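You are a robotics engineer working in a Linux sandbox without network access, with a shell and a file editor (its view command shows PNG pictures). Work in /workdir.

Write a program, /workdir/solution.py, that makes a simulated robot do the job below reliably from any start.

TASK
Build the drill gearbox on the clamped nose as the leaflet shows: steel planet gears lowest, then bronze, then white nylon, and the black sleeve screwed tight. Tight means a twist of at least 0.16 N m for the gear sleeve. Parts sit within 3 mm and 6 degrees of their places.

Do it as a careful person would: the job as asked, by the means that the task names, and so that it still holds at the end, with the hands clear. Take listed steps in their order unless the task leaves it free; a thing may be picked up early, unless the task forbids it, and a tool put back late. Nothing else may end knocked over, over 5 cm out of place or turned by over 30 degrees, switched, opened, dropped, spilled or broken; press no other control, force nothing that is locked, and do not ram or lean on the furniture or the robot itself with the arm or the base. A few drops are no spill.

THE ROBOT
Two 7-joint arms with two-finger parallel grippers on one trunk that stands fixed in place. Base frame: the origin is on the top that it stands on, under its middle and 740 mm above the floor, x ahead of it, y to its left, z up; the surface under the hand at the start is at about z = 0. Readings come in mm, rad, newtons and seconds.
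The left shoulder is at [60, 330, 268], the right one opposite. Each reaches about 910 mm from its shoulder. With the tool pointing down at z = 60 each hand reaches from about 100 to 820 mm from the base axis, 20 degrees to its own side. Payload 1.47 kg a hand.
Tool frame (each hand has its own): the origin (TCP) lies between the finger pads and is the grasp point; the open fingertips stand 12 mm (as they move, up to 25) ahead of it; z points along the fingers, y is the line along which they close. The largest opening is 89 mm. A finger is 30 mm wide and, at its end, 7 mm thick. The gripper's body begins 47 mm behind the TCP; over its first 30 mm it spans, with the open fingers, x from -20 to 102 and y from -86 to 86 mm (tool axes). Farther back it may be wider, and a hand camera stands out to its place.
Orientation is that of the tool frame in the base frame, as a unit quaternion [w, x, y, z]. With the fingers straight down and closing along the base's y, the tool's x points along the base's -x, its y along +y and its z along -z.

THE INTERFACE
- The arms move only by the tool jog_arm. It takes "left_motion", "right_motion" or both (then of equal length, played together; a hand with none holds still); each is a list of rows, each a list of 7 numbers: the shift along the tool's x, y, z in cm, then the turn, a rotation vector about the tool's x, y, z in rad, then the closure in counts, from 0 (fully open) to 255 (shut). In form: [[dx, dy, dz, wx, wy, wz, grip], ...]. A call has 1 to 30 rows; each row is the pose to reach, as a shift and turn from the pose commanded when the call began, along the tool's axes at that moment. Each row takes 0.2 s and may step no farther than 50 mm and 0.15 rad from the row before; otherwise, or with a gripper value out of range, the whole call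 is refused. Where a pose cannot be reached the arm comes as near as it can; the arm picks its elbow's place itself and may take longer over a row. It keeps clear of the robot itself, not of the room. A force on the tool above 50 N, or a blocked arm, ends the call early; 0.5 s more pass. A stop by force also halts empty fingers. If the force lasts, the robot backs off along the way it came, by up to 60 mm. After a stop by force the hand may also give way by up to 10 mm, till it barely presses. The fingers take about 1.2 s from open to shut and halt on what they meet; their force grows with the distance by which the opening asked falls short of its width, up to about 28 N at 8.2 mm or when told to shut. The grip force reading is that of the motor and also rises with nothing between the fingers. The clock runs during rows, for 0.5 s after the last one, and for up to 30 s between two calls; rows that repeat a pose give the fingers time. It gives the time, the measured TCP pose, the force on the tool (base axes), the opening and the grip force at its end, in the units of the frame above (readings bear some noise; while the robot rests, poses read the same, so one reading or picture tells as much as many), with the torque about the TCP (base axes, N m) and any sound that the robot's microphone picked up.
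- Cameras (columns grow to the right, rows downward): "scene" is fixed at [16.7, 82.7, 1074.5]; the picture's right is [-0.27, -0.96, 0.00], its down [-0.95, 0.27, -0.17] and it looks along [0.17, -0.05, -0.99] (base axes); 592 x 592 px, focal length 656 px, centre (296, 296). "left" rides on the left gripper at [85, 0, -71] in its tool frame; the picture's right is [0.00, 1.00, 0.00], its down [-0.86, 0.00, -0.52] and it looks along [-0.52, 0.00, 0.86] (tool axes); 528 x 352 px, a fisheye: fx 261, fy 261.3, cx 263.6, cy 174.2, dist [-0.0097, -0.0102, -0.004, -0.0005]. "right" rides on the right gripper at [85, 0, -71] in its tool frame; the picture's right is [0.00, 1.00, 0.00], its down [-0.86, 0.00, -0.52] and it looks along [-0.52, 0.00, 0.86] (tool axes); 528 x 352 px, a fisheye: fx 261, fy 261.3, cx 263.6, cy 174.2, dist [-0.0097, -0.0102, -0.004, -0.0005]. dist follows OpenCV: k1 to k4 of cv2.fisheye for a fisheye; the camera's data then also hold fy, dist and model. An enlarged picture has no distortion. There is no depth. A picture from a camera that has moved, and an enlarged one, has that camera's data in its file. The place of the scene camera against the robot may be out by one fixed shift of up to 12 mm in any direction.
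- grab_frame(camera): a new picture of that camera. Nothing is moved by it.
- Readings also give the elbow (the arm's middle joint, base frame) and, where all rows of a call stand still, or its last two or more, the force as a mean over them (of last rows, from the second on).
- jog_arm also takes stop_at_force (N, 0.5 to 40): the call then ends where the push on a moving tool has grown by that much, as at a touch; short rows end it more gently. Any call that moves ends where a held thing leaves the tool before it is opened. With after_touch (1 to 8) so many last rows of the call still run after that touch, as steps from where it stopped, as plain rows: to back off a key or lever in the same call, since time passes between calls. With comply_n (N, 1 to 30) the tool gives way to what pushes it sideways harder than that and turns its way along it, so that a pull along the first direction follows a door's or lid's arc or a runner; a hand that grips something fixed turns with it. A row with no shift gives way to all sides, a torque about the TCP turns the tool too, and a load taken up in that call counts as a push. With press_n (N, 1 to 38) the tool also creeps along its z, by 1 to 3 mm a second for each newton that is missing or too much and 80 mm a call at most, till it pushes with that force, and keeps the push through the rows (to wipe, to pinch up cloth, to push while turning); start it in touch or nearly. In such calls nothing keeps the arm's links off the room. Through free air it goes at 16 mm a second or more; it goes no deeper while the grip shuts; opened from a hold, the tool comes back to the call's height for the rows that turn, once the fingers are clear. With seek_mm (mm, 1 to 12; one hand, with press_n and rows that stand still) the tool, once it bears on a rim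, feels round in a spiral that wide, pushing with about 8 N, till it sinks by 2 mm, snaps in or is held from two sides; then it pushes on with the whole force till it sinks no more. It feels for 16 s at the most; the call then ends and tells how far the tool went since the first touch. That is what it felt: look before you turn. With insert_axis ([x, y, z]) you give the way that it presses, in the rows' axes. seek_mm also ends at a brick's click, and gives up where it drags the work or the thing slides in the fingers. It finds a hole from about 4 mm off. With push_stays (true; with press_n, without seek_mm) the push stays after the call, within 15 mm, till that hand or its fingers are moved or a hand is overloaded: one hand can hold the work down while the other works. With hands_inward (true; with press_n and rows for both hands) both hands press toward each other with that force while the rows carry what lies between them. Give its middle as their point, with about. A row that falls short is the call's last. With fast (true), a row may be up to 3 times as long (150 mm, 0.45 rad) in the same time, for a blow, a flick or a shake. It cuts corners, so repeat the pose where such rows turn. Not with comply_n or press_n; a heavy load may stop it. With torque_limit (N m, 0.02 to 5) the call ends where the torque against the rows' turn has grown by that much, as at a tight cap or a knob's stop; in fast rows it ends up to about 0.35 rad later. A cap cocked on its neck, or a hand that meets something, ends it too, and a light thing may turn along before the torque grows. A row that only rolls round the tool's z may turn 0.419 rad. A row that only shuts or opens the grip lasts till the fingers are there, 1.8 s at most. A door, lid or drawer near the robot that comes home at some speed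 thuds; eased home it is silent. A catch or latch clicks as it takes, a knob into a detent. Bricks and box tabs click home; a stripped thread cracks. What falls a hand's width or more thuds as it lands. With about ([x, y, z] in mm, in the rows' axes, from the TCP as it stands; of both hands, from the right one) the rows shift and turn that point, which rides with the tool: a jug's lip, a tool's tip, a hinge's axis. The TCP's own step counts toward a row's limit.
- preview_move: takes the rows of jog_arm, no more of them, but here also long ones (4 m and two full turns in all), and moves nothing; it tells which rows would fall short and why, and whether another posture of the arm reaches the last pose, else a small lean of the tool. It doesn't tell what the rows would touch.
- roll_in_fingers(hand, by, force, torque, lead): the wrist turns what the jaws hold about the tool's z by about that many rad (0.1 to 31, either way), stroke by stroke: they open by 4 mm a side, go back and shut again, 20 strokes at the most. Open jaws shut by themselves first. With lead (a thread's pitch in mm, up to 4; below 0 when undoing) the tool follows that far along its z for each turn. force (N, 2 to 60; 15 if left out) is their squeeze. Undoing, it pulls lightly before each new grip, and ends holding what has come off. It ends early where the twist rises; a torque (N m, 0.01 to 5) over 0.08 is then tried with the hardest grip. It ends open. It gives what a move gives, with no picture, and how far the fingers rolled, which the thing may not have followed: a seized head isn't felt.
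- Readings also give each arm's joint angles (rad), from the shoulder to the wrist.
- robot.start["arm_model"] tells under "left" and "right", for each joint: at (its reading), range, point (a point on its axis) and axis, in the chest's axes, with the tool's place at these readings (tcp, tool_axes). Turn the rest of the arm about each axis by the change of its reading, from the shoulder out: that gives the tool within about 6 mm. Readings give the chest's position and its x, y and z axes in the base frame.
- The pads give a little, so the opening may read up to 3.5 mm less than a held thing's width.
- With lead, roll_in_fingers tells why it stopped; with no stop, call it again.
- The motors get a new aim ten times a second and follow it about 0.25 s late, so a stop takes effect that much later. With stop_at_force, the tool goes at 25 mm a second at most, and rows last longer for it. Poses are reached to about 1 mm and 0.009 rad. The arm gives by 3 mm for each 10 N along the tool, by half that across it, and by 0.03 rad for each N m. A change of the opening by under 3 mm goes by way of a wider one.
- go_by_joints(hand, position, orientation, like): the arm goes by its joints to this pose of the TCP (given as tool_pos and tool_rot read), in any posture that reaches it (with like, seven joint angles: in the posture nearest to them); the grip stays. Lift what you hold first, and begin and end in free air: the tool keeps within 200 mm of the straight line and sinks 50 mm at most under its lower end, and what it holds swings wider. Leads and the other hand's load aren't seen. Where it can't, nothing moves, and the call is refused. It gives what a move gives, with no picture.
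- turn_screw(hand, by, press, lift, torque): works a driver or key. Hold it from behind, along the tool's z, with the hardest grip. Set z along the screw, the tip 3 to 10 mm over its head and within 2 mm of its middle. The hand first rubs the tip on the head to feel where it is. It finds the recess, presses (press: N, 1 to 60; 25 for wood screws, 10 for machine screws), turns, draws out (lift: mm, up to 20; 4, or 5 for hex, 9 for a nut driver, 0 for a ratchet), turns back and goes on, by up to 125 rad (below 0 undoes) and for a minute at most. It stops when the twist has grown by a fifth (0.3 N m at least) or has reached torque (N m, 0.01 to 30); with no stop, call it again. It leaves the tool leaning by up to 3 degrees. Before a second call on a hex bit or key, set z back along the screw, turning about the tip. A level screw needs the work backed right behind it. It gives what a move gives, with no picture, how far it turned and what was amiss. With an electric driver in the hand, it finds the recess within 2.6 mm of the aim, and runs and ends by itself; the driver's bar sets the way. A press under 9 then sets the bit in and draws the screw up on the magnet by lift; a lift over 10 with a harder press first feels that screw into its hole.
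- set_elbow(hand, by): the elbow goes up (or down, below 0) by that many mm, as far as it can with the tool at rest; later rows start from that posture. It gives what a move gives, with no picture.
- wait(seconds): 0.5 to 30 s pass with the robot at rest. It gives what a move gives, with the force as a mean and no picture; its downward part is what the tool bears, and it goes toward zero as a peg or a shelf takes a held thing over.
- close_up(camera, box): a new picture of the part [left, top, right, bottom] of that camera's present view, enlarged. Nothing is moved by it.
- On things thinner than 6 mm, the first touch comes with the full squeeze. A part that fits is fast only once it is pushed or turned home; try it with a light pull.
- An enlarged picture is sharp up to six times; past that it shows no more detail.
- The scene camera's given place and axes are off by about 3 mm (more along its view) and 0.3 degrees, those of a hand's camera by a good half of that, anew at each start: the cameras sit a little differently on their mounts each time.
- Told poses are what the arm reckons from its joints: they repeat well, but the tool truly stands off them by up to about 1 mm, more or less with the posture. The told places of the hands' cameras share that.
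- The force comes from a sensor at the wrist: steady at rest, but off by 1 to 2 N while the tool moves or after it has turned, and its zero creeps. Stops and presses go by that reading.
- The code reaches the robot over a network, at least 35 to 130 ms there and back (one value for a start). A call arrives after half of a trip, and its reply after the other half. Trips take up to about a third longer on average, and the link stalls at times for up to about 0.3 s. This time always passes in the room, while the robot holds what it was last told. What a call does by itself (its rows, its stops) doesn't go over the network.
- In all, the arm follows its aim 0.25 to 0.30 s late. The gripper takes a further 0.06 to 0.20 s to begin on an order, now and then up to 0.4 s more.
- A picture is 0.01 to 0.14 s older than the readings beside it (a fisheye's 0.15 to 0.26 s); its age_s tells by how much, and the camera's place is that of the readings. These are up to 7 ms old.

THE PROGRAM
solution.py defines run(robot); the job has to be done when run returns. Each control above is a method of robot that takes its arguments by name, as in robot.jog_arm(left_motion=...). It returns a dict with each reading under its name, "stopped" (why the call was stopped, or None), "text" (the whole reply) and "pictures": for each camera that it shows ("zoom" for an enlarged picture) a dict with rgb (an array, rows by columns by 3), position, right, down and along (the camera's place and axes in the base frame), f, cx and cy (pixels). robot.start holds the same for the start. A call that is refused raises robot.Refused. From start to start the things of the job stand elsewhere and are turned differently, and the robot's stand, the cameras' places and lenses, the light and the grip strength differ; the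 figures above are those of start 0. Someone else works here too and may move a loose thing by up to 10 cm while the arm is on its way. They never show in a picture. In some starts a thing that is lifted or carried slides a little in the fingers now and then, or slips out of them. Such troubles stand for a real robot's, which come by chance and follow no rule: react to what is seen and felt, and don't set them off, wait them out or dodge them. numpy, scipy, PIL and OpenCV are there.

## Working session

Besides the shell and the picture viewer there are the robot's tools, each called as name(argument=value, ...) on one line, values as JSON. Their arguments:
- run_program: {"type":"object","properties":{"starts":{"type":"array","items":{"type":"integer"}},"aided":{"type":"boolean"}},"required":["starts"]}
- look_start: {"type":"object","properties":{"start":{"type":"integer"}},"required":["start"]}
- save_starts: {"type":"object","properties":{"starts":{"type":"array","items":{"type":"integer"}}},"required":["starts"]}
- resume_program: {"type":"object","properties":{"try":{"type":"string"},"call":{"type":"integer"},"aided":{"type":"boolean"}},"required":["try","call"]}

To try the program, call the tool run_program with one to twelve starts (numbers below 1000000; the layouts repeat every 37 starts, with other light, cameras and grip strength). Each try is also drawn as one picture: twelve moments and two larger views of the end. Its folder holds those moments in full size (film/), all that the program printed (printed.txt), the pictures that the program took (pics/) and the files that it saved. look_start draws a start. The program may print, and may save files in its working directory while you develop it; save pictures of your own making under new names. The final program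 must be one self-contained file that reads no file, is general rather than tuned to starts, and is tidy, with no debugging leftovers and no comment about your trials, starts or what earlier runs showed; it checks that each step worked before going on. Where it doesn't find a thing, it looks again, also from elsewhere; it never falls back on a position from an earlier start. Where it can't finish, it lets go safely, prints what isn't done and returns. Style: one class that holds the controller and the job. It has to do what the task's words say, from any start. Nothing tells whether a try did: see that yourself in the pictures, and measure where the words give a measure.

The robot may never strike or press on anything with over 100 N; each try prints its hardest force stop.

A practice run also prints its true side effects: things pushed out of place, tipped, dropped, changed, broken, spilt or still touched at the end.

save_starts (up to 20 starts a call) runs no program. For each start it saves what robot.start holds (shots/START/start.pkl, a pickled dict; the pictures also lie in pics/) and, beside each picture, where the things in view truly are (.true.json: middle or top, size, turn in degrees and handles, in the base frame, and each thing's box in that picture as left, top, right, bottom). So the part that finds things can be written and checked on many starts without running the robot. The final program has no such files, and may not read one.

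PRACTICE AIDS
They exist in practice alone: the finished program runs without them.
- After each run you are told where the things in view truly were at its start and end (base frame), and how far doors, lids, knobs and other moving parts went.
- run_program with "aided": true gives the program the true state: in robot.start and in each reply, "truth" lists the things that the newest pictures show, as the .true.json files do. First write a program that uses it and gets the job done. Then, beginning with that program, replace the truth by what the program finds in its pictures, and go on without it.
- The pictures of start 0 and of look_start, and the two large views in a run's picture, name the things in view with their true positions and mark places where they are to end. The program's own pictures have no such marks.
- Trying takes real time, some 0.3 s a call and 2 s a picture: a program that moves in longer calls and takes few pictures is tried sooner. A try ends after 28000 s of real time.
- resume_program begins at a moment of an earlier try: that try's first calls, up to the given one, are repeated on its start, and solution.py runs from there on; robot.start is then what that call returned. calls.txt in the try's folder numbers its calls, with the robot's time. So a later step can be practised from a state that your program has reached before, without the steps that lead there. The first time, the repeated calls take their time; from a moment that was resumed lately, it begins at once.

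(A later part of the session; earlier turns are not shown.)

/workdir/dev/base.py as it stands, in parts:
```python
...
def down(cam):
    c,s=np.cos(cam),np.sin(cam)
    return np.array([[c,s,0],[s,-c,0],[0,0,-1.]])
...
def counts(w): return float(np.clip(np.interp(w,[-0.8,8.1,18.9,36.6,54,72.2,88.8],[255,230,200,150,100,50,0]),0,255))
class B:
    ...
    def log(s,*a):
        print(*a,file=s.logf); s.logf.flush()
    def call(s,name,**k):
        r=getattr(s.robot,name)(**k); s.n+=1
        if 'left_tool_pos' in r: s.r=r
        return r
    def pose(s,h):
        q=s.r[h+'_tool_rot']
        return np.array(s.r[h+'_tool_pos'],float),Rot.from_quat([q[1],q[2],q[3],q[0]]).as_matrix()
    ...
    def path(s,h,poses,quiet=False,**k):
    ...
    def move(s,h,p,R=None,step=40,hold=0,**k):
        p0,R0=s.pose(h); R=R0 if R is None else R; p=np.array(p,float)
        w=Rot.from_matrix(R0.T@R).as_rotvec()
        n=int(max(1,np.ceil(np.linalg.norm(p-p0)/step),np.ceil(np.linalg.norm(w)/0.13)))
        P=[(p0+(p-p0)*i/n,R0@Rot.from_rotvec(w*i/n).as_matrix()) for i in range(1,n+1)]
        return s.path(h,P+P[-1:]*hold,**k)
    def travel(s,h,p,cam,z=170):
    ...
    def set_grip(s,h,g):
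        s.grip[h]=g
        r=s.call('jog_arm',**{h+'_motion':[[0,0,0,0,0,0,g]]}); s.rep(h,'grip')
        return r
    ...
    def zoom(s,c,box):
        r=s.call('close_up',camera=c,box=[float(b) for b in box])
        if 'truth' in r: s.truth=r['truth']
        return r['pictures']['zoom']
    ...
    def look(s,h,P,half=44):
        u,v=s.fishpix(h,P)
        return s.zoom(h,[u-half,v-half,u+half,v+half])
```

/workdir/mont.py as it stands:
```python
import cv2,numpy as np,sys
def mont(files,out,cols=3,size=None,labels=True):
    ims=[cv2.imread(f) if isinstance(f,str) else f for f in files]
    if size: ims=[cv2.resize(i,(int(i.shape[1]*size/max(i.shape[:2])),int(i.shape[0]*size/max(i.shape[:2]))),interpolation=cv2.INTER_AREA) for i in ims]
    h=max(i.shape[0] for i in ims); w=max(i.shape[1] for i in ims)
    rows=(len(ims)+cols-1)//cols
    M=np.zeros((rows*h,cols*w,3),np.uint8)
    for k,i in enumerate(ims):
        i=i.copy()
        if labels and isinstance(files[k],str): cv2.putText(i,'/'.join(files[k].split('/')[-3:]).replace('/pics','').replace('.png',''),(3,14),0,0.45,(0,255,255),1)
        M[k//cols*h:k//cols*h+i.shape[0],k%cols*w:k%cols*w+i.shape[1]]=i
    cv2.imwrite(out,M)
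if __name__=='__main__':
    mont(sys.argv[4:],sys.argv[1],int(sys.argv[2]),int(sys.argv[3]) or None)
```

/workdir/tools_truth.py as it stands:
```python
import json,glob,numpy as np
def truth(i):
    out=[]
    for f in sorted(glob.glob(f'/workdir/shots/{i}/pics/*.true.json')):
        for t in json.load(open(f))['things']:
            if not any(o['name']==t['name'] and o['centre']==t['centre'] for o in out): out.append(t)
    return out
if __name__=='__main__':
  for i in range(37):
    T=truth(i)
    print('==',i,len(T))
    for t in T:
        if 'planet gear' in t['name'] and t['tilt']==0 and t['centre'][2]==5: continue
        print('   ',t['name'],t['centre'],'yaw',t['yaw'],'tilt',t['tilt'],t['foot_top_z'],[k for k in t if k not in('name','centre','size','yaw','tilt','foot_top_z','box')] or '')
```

View /tmp/a.png

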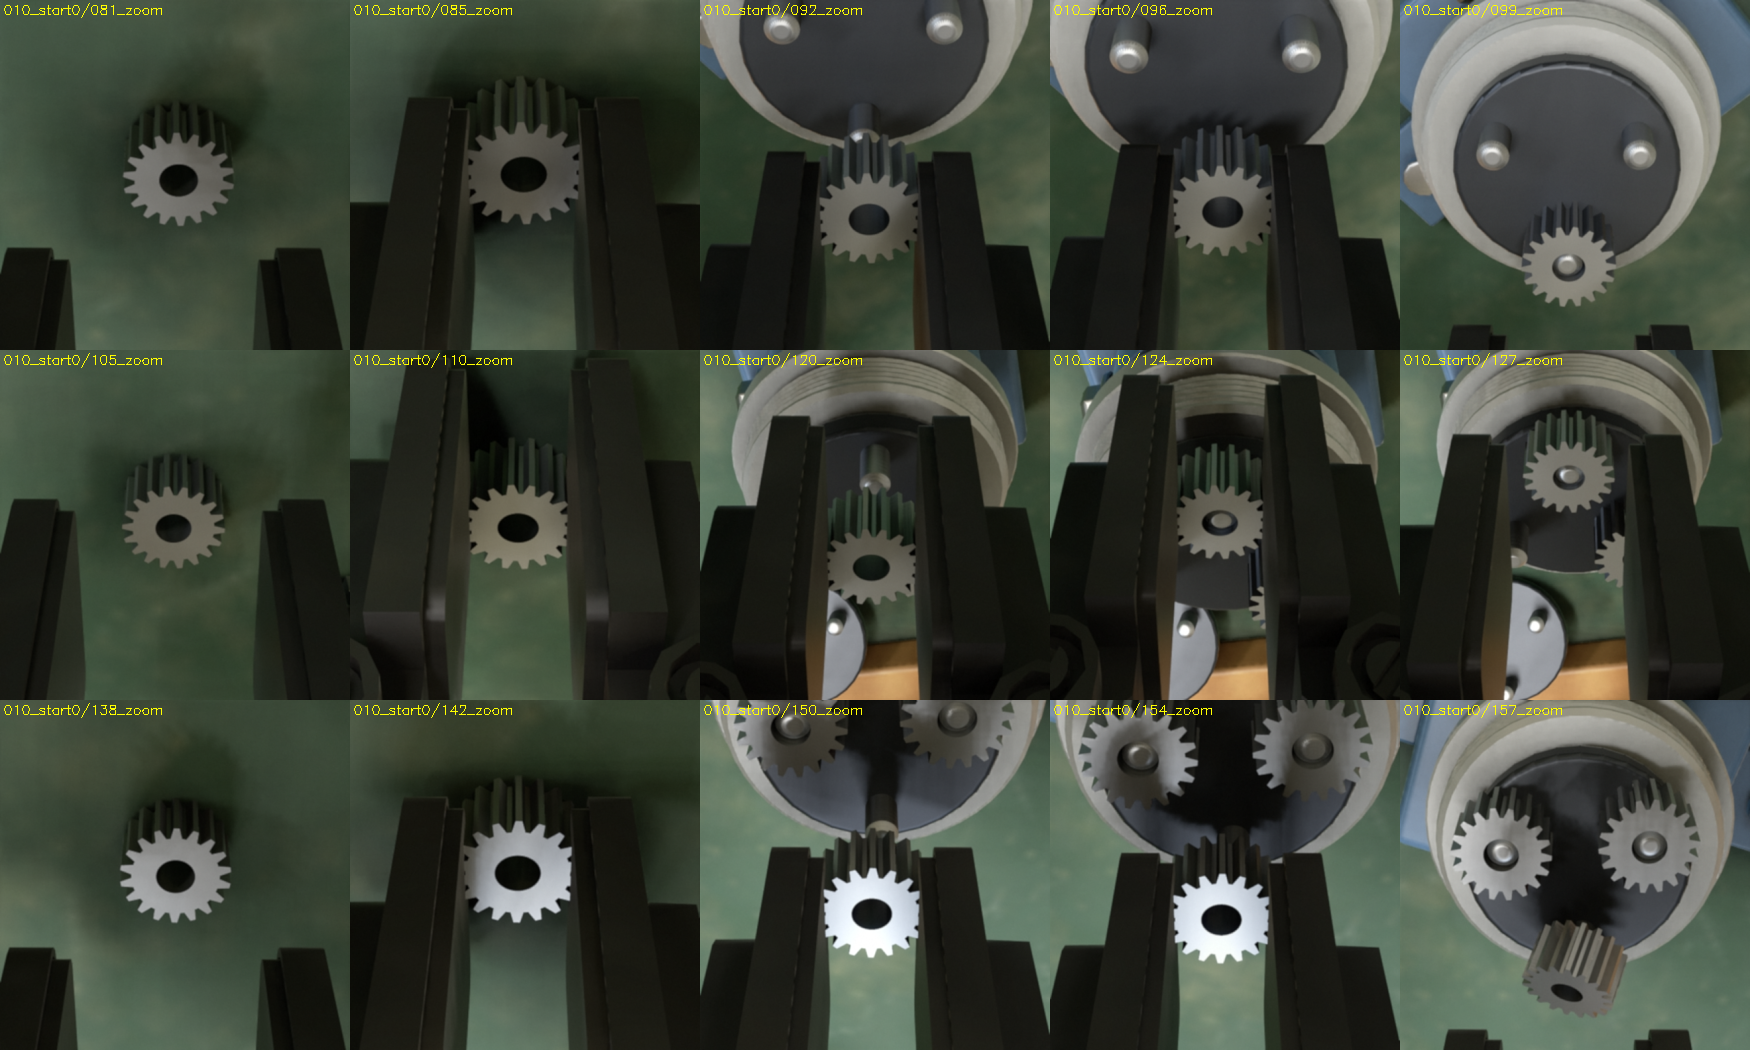

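```bash
cd /workdir
python3 - <<'E'
from tools_truth import truth
import numpy as np
P=[(i,t['name'],t['centre']) for i in range(37) for t in truth(i)]
X=np.array([p[2] for p in P]); print(X.min(0),X.max(0))
for i,n,c in P:
    dm=np.hypot(c[0],c[1]); dl=np.hypot(c[0]-60,c[1]-330); dr=np.hypot(c[0]-60,c[1]+330)
    if dm<110 or min(dl,dr)<150 or c[0]<70 or c[0]>440 or abs(c[1])>430: print(i,n[:8],[int(a) for a in c],int(dm),int(min(dl,dr)),end=' | ')
E
cat > dev/e7.py <<'E'
def run(robot):
    b=B(robot)
    # side views of the left gripper from the right camera
    b.travel('right',[330,-150,300],np.radians(-90),z=300)
    b.travel('left',[330,60,170],np.radians(90),z=300)
    for cam in (90,0):
        b.travel('left',[330,60,170],np.radians(cam),z=170)
        R=Rot.from_euler('x',50,degrees=True).as_matrix()@down(np.radians(-90))
        R=Rot.from_euler('x',115,degrees=True).as_matrix()@down(np.radians(90))
        for w in ((88.8,45,16) if cam==90 else (45,)):
            b.set_grip('left',counts(w))
            if w==88.8:
                q=Rot.from_matrix(R).as_quat()
                r=b.call('go_by_joints',hand='right',position=[330,-150,170],orientation=[q[3],*q[:3]]); b.log(r['text'])
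                b.call('wait',seconds=0.5)
            b.look('right',[330,60,250],100)
            b.log(b.pose('left'))
E
cat dev/base.py dev/e7.py > solution.py
```

```text
[ -46. -496.    5.] [487. 528.  50.]
0 planet c [111, -200, 11] 228 139 | 0 gear sle [43, 201, 29] 205 130 | 1 planet c [179, -284, 11] 335 127 | 2 steel pl [19, -222, 5] 222 115 | 2 drill mo [139, -440, 21] 461 135 | 3 steel pl [14, 160, 5] 160 176 | 3 bronze p [137, 239, 5] 275 119 | 3 bronze p [195, 362, 5] 411 138 | 3 gear sle [281, 441, 29] 522 247 | 4 output s [165, -244, 27] 294 135 | 5 gear sle [28, 112, 29] 115 220 | 6 nylon pl [86, -49, 5] 98 282 | 6 ring gea [87, 230, 22] 245 103 | 7 planet c [92, -52, 11] 105 279 | 7 ring gea [185, 403, 22] 443 144 | 7 gear sle [33, 156, 29] 159 176 | 9 ring gea [44, 156, 22] 162 174 | 10 steel pl [89, 243, 5] 258 91 | 11 steel pl [67, -124, 5] 140 206 | 12 nylon pl [66, 103, 5] 122 227 | 12 gear sle [34, 200, 29] 202 132 | 13 steel pl [23, -141, 5] 142 192 | 13 bronze p [452, 140, 5] 473 435 | 13 bronze p [44, -103, 5] 112 227 | 14 planet c [362, -447, 23] 575 323 | 14 bronze p [78, -255, 5] 266 77 | 14 planet c [104, -423, 11] 435 102 | 14 nylon pl [201, -314, 5] 372 141 | 14 drill mo [102, -199, 38] 223 137 | 15 steel pl [125, 220, 5] 253 127 | 15 steel pl [173, 478, 5] 508 186 | 15 steel pl [195, 279, 5] 340 144 | 15 bronze p [267, 453, 5] 525 240 | 15 bronze p [82, 207, 5] 222 124 | 15 nylon pl [342, 528, 5] 629 344 | 16 bronze p [40, -93, 5] 101 237 | 16 nylon pl [58, -46, 5] 74 284 | 17 steel pl [487, 174, 5] 517 454 | 17 bronze p [-46, 71, 5] 84 279 | 17 planet c [159, -256, 11] 301 123 | 18 steel pl [81, 64, 5] 103 266 | 18 drill mo [109, -9, 38] 109 324 | 19 bronze p [195, 335, 5] 387 135 | 19 nylon pl [105, 242, 5] 263 98 | 20 bronze p [94,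 -15, 5] 95 316 | 20 bronze p [130, -281, 5] 309 85 | 20 drill mo [442, -253, 21] 509 389 | 21 bronze p [9, -96, 5] 96 239 | 22 output s [176, -304, 27] 351 118 | 22 steel pl [90, 13, 5] 90 318 | 22 steel pl [70, -34, 5] 77 296 | 22 nylon pl [67, 222, 5] 231 108 | 23 output s [126, -248, 27] 278 105 | 23 bronze p [77, -35, 5] 84 295 | 24 nylon pl [-7, 164, 5] 164 179 | 24 drill mo [89, -199, 38] 217 134 | 25 bronze p [43, 136, 5] 142 194 | 26 steel pl [79, 16, 5] 80 314 | 26 bronze p [38, 135, 5] 140 196 | 26 planet c [177, -272, 11] 324 130 | 27 steel pl [39, 169, 5] 173 162 | 27 bronze p [146, 292, 5] 326 94 | 27 nylon pl [153, 214, 5] 263 148 | 27 ring gea [108, 14, 22] 108 319 | 28 planet c [141, -240, 11] 278 121 | 28 bronze p [37, 65, 5] 74 265 | 29 planet c [101, -240, 11] 260 98 | 29 bronze p [90, 222, 5] 239 112 | 30 output s [199, -297, 27] 357 142 | 30 steel pl [124, -253, 5] 281 100 | 30 planet c [221, -496, 11] 543 231 | 30 bronze p [3, -108, 5] 108 229 | 30 planet c [92, -203, 11] 222 130 | 31 steel pl [68, 105, 5] 125 225 | 31 bronze p [46, 169, 5] 175 161 | 31 bronze p [67, -137, 5] 152 193 | 31 nylon pl [103, -5, 5] 103 327 | 32 bronze p [148, 220, 5] 265 140 | 32 planet c [45, -174, 11] 179 156 | 32 nylon pl [84, 188, 5] 205 144 | 32 nylon pl [169, 284, 5] 330 118 | 33 bronze p [98, 216, 5] 237 120 | 33 bronze p [46, 123, 5] 131 207 | 33 nylon pl [128, 208, 5] 244 139 | 34 steel pl [133, 226, 5] 262 127 | 34 bronze p [461, 161, 5] 488 435 | 35 steel pl [57, 207, 5] 214 123 | 35 steel pl [442, 62, 5] 446 466 | 35 bronze p [453, -234, 5] 509 404 | 35 nylon pl [70, 60, 5] 92 270 | 36 output s [139, -223, 13] 262 133 | 36 steel pl [73, -195, 5] 208 135 | 36 bronze p [112, 206, 5] 234 134 | 36 drill mo [452, -273, 21] 528 396 | 
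```

run_program(starts=[0])

```text
start 0: the program crashed; ended at 18 s after 7 calls; force stops 0; side effects: none; picture: runs/011_start0/film.png
truly, at the start (base frame, mm): output spindle middle [169.0, 143.0, 27.0], turned -38.0 degrees; steel planet gear middle [290.0, 186.0, 5.0], turned 80.0 degrees; steel planet gear middle [284.0, 111.0, 5.0], turned 76.0 degrees; steel planet gear middle [324.0, 166.0, 5.0], turned -68.0 degrees; planet carrier middle [179.0, -118.0, 11.0], turned 151.0 degrees; bronze planet gear middle [253.0, 144.0, 5.0], turned 51.0 degrees; bronze planet gear middle [214.0, 80.0, 5.0], turned 100.0 degrees; bronze planet gear middle [111.0, 160.0, 5.0], turned -148.0 degrees; planet carrier middle [111.0, -200.0, 11.0], turned 17.0 degrees; nylon planet gear middle [354.0, 219.0, 5.0], turned -40.0 degrees; nylon planet gear middle [257.0, 280.0, 5.0], turned 151.0 degrees; nylon planet gear middle [183.0, 145.0, 5.0], turned -143.0 degrees; ring gear middle [133.0, 57.0, 22.0], turned 5.0 degrees; thrust washer middle [276.0, -169.0, 27.0], turned 87.0 degrees; drill motor middle [387.0, -67.0, 38.0], turned -49.0 degrees; gear sleeve middle [43.0, 201.0, 29.0], turned 110.0 degrees
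truly, at the end (base frame, mm): output spindle middle [169.0, 143.0, 27.0], turned -38.0 degrees; steel planet gear middle [290.0, 186.0, 5.0], turned 80.0 degrees; steel planet gear middle [284.0, 111.0, 5.0], turned 76.0 degrees; steel planet gear middle [324.0, 166.0, 5.0], turned -68.0 degrees; planet carrier middle [179.0, -118.0, 11.0], turned 151.0 degrees; bronze planet gear middle [253.0, 144.0, 5.0], turned 51.0 degrees; bronze planet gear middle [214.0, 80.0, 5.0], turned 100.0 degrees; bronze planet gear middle [111.0, 160.0, 5.0], turned -148.0 degrees; planet carrier middle [111.0, -200.0, 11.0], turned 17.0 degrees; nylon planet gear middle [354.0, 219.0, 5.0], turned -40.0 degrees; nylon planet gear middle [257.0, 280.0, 5.0], turned 151.0 degrees; nylon planet gear middle [183.0, 145.0, 5.0], turned -143.0 degrees; ring gear middle [133.0, 57.0, 22.0], turned 5.0 degrees; thrust washer middle [276.0, -169.0, 27.0], turned 87.0 degrees; drill motor middle [387.0, -67.0, 38.0], turned -49.0 degrees; gear sleeve middle [43.0, 201.0, 29.0], turned 110.0 degrees
Traceback (most recent call last):
  File "solution.py", line 97, in run
    r=b.call('go_by_joints',hand='right',position=[330,-150,170],orientation=[q[3],*q[:3]]); b.log(r['text'])
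  File "solution.py", line 18, in call
    r=getattr(s.robot,name)(**k); s.n+=1
Refused: it found no way there; nothing moved
```

```bash
cd /workdir; d=$(ls -d runs/* | tail -1); cat $d/log.txt | cut -c1-200 | grep -v '^left_\|^ \['; python3 mont.py /tmp/a.png 4 0 $(ls $d/pics/*zoom.png | tail -15)
```

```text
2 path [ 330.1 -150.5  300.1] cam -90.0 F [0.0, -0.3, -0.1] T [0.04, -0.08, 0.05] w 88.8 0.0 
4 path [329.8  60.1 170.3] cam 90.4 F [1.0, -0.4, 0.6] T [0.06, 0.15, 0.01] w 88.8 0.1 
5 path [331.1  60.3 169.3] cam 89.8 F [0.9, -0.4, 0.4] T [0.06, 0.15, 0.01] w 88.8 0.2 
6 grip [331.1  60.3 169.2] cam 89.8 F [1.0, -0.4, 0.3] T [0.06, 0.15, 0.01] w 88.8 0.1 ls: cannot access 'runs/011_start0/pics/*zoom.png': No such file or directory
Traceback (most recent call last):
  File "/workdir/mont.py", line 14, in <module>
    mont(sys.argv[4:],sys.argv[1],int(sys.argv[2]),int(sys.argv[3]) or None)
    ~~~~^^^^^^^^^^^^^^^^^^^^^^^^^^^^^^^^^^^^^^^^^^^^^^^^^^^^^^^^^^^^^^^^^^^^
  File "/workdir/mont.py", line 5, in mont
    h=max(i.shape[0] for i in ims); w=max(i.shape[1] for i in ims)
ValueError: max() iterable argument is empty
```

View /tmp/a.png

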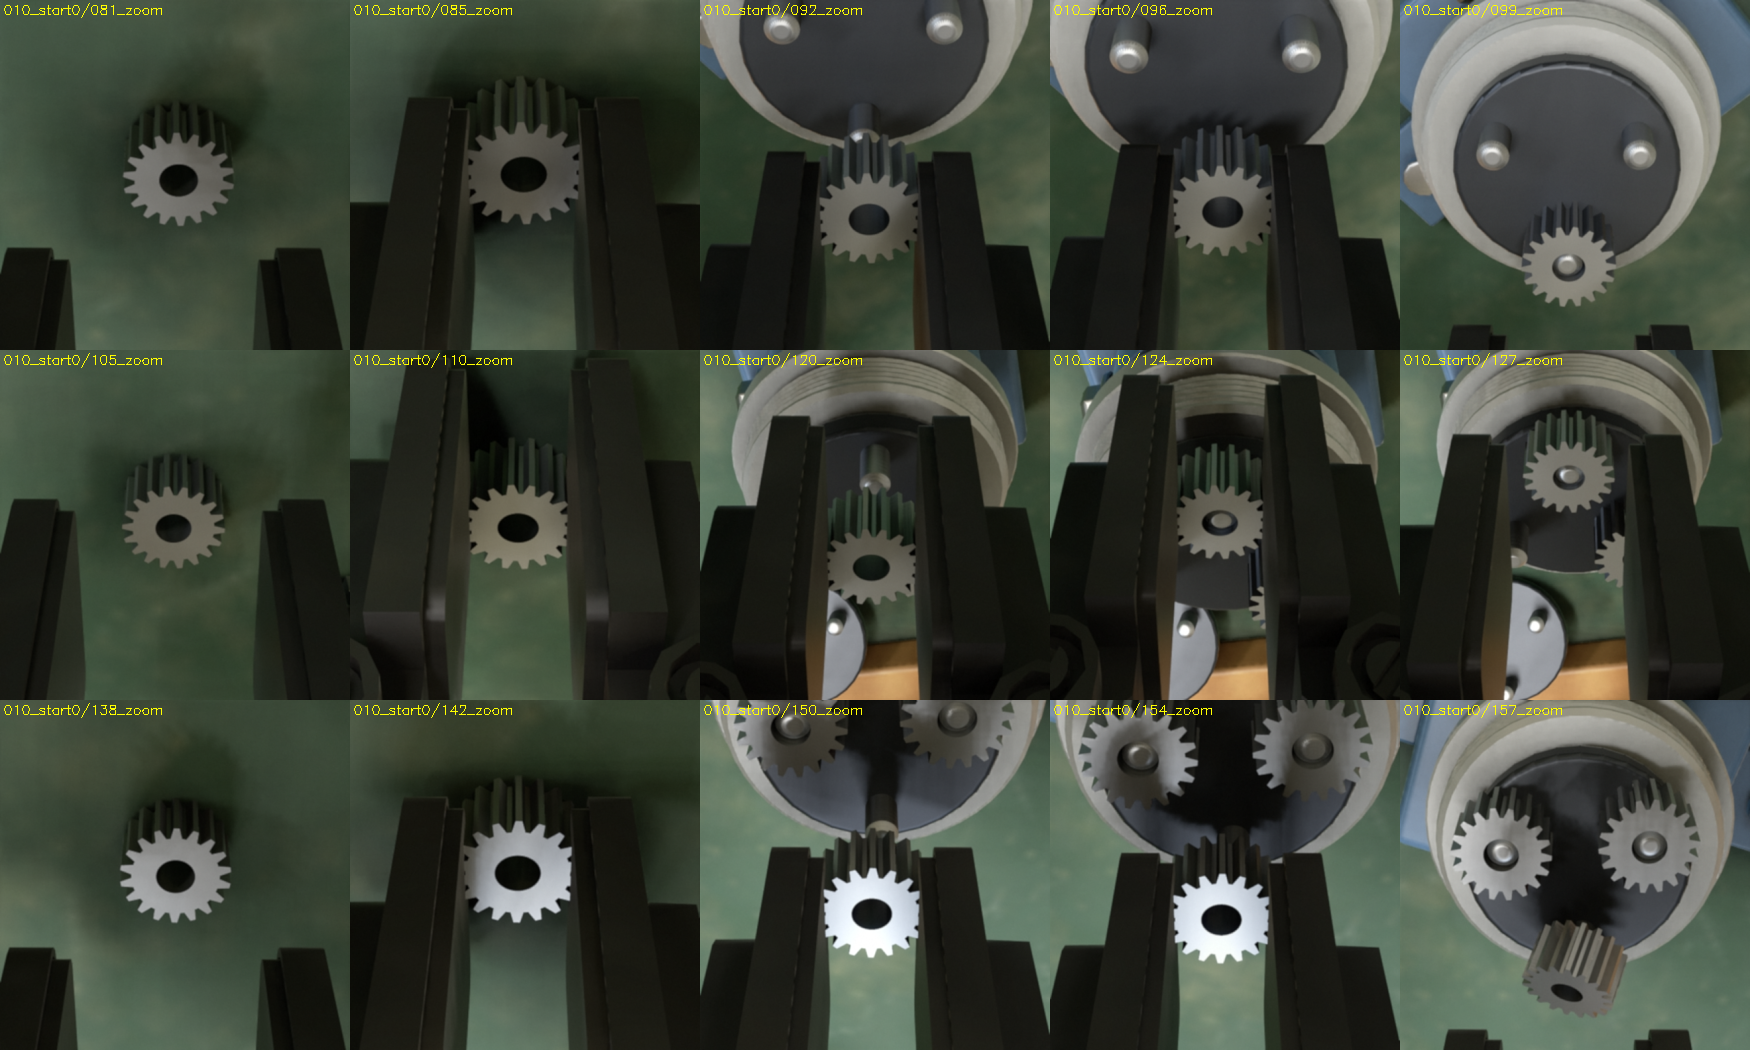

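```bash
cd /workdir
cat > dev/e7.py <<'E'
def run(robot):
    b=B(robot)
    sc=robot.start['pictures']['scene']
    b.travel('left',[330,450,300],np.radians(180),z=300)
    h='right'
    P=np.array([300,-60,230.])
    b.travel(h,P,np.radians(200),z=300)
    def snap(half):
        p,R=b.pose(h); c=p-R[:,2]*(50 if half<80 else 110)
        d=c-sc['position']; u=sc['cx']+sc['f']*(d@sc['right'])/(d@sc['along']); v=sc['cy']+sc['f']*(d@sc['down'])/(d@sc['along'])
        z=b.zoom('scene',[u-half,v-half,u+half,v+half]); pickle.dump((z,p,R,b.r[h+'_gripper_width']),open(f'g{b.n}.pkl','wb'))
    x=sc['position']-P; x/=np.linalg.norm(x); z=np.array([0,0,-1.]); z-=x*(z@x); z/=np.linalg.norm(z)
    R=np.c_[x,np.cross(z,x),z]
    b.move(h,P,R,hold=3)
    for w in (88.8,57,38,16):
        b.set_grip(h,counts(w)); snap(95)
    b.move(h,P,R@Rot.from_euler('z',90,degrees=True).as_matrix(),hold=3)
    snap(95); snap(150)
    b.move(h,P,down(np.radians(110)))
    b.travel(h,[330,-300,200],0,z=250)
    t=time.time()
    for r in (70,90,110,130,150,170):
      for a in (0,60):
        out=''
        for rel in range(-160,161,40):
            p0,R0=b.pose(h); q=np.array([60+r*np.cos(np.radians(a)),-330+r*np.sin(np.radians(a)),27]); R=down(np.radians(a+rel))
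            q1=np.array([60+250*np.cos(np.radians(a)),-330+250*np.sin(np.radians(a)),130])
            rows=[[*(R0.T@(k-p0)/10),0,0,-np.radians(a+rel),counts(20)] for k in (q1,np.array([*q[:2],130]),q)]
            t_=b.call('preview_move',right_motion=[[float(v) for v in row] for row in rows])['text']
            out+='.' if 'short' not in t_ else ('j' if 'no clear posture' not in t_ else 'X')
            if rel==0: keep=t_
        b.log(r,a,out,keep)
    b.log(time.time()-t)
E
cat dev/base.py dev/e7.py > solution.py
```

```text
(no output)
```

run_program(starts=[10])

```text
start 10: the program ran to its end; ended at 31 s after 124 calls; force stops 0; side effects: none; picture: runs/012_start10/film.png
truly, at the start (base frame, mm): output spindle middle [238.0, 1.0, 14.0], turned -73.0 degrees; steel planet gear middle [315.0, 16.0, 5.0], turned 56.0 degrees; steel planet gear middle [89.0, 243.0, 5.0], turned 2.0 degrees; steel planet gear middle [307.0, 139.0, 5.0], turned -91.0 degrees; planet carrier middle [124.0, 86.0, 11.0], turned -24.0 degrees; bronze planet gear middle [115.0, 187.0, 5.0], turned -141.0 degrees; bronze planet gear middle [260.0, 177.0, 5.0], turned -109.0 degrees; bronze planet gear middle [213.0, 171.0, 5.0], turned -36.0 degrees; planet carrier middle [389.0, 63.0, 11.0], turned -179.0 degrees; nylon planet gear middle [270.0, 9.0, 5.0], turned -14.0 degrees; nylon planet gear middle [235.0, 283.0, 5.0], turned 123.0 degrees; nylon planet gear middle [293.0, 252.0, 5.0], turned -48.0 degrees; ring gear middle [395.0, 183.0, 22.0], turned -126.0 degrees; thrust washer middle [277.0, -75.0, 27.0], turned 89.0 degrees; drill motor middle [105.0, -151.0, 38.0], turned -92.0 degrees; gear sleeve middle [319.0, 323.0, 29.0],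 turned -23.0 degrees
truly, at the end (base frame, mm): output spindle middle [238.0, 1.0, 14.0], turned -73.0 degrees; steel planet gear middle [315.0, 16.0, 5.0], turned 56.0 degrees; steel planet gear middle [89.0, 243.0, 5.0], turned 2.0 degrees; steel planet gear middle [307.0, 139.0, 5.0], turned -91.0 degrees; planet carrier middle [124.0, 86.0, 11.0], turned -24.0 degrees; bronze planet gear middle [115.0, 187.0, 5.0], turned -141.0 degrees; bronze planet gear middle [260.0, 177.0, 5.0], turned -109.0 degrees; bronze planet gear middle [213.0, 171.0, 5.0], turned -36.0 degrees; planet carrier middle [389.0, 63.0, 11.0], turned -179.0 degrees; nylon planet gear middle [270.0, 9.0, 5.0], turned -14.0 degrees; nylon planet gear middle [235.0, 283.0, 5.0], turned 123.0 degrees; nylon planet gear middle [293.0, 252.0, 5.0], turned -48.0 degrees; ring gear middle [395.0, 183.0, 22.0], turned -126.0 degrees; thrust washer middle [277.0, -75.0, 27.0], turned 89.0 degrees; drill motor middle [105.0, -151.0, 38.0], turned -92.0 degrees; gear sleeve middle [319.0, 323.0, 29.0], turned -23.0 degrees
```

```bash
cd /workdir; d=$(ls -d runs/* | tail -1); cat $d/log.txt | cut -c1-330 | grep -v '^left_\|^ \[\|grip'; cat > /tmp/g.py <<'E'
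import pickle,glob,sys,cv2,numpy as np
sys.path.insert(0,'/workdir'); from mont import mont
ims=[]
fs=sorted(glob.glob(sys.argv[1]+'/g*.pkl'),key=lambda f:int(f.split('/g')[-1][:-4]))
for k,f in enumerate(fs):
    z,p,R,w=pickle.load(open(f,'rb'))
    s=2.4 if k<5 else 1.6
    u,v=np.meshgrid(np.arange(580),np.arange(580)); a=(u-290)/s; zz=(v-(490 if k<5 else 520))/s
    P=p+a[...,None]*R[:,1 if k<4 else 0]+zz[...,None]*R[:,2]; d=P-z['position']
    U=z['cx']+z['f']*(d@z['right'])/(d@z['along']); V=z['cy']+z['f']*(d@z['down'])/(d@z['along'])
    im=cv2.remap(z['rgb'][...,::-1].copy(),U.astype('f4'),V.astype('f4'),1)
    im=(255*(im/255.)**0.6).astype(np.uint8)
    for t in range(-300,200,20):
        y=int((490 if k<5 else 520)+t*s); x=int(290+t*s); c=(0,0,255) if t==0 else (255,200,0)
        for q in range(0,580,6): 
            if 0<=y<580: im[y,q]=c
            if 0<=x<580: im[q,x]=c
        cv2.putText(im,str(t),(0,y),0,0.35,(0,255,255)); cv2.putText(im,str(t),(x-8,575),0,0.3,(0,255,255))
    ims.append(im)
mont(ims,'/tmp/a.png',3)
E
python3 /tmp/g.py $d
```

```text
1 path [330.5 450.  299.9] cam 180.0 F [-0.2, -0.1, 0.0] T [0.01, -0.04, -0.02] w 88.8 0.0 
2 path [299.9 -60.1 229.8] cam -160.2 F [-1.0, 0.0, -0.4] T [-0.01, -0.15, 0.0] w 88.8 0.1 
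3 path [300.3 -59.7 230. ] cam -157.5 F [-0.8, -0.4, 0.2] T [0.04, -0.12, -0.01] w 88.8 0.1 
12 path [299.7 -60.2 230.4] cam 112.1 F [1.2, -1.4, 0.6] T [0.21, 0.09, -0.15] w 16.0 0.0 
15 path [299.8 -60.2 229.9] cam 110.0 F [0.9, -0.7, 0.2] T [0.13, 0.14, 0.01] w 16.0 0.2 
16 path [ 329.3 -300.1  199.2] cam 0.0 F [1.9, -0.9, 1.3] T [0.18, 0.29, 0.01] w 16.0 0.1 
70 0 XXXXXXXXX right hand would fall short: row 2, 3 (row 2: the arm would meet the robot's body; short by 73.0 mm and 0.0 rad; no clear posture reaches the last pose from here)
70 60 XXXXXXXXX right hand would fall short: row 2, 3 (row 2: the arm would meet the robot's body; short by 73.0 mm and 0.0 rad; no clear posture reaches the last pose from here)
90 0 XXXXXXXXX right hand would fall short: row 2, 3 (row 2: the arm would meet the robot's body; short by 39.0 mm and 0.0 rad; no clear posture reaches the last pose from here)
90 60 XXXXXXXXX right hand would fall short: row 2, 3 (row 2: the arm would meet the robot's body; short by 39.0 mm and 0.0 rad; no clear posture reaches the last pose from here; it does with the tool turned by [-0.506, -0.14, 0.0] rad about the base axes)
110 0 XXXXXXXXX right hand would fall short: row 2, 3 (row 2: the arm would meet the robot's body; short by 34.0 mm and 0.0 rad; no clear posture reaches the last pose from here; it does with the tool turned by [0.0, 0.262, 0.0] rad about the base axes)
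110 60 XXXXXXXXX right hand would fall short: row 2, 3 (row 2: the arm would meet the robot's body; short by 34.0 mm and 0.0 rad; no clear posture reaches the last pose from here; it does with the tool turned by [-0.244, -0.07, 0.0] rad about the base axes)
130 0 XXXjjjXXX right hand would fall short: row 3 (row 3: joint 2, 4 at its end (1 is at the shoulder); short by 81.0 mm and 0.0 rad; another posture of the arm reaches the last pose)
130 60 XjXjjjXjX right hand would fall short: row 3 (row 3: joint 2, 4 at its end (1 is at the shoulder); short by 82.0 mm and 0.0 rad; another posture of the arm reaches the last pose)
150 0 XjjjjjjjX right hand would fall short: row 3 (row 3: joint 2, 4 at its end (1 is at the shoulder); short by 56.0 mm and 0.0 rad; another posture of the arm reaches the last pose)
150 60 XjjjjjjjX right hand would fall short: row 3 (row 3: joint 2, 4 at its end (1 is at the shoulder); short by 57.0 mm and 0.0 rad; another posture of the arm reaches the last pose)
170 0 XjjjjjjjX right hand would fall short: row 3 (row 3: joint 4 at its end (1 is at the shoulder); short by 12.0 mm and 0.0 rad; another posture of the arm reaches the last pose)
170 60 jjjjjjjjj right hand would fall short: row 3 (row 3: joint 4 at its end (1 is at the shoulder); short by 12.0 mm and 0.0 rad; another posture of the arm reaches the last pose)
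45.06164050102234
```

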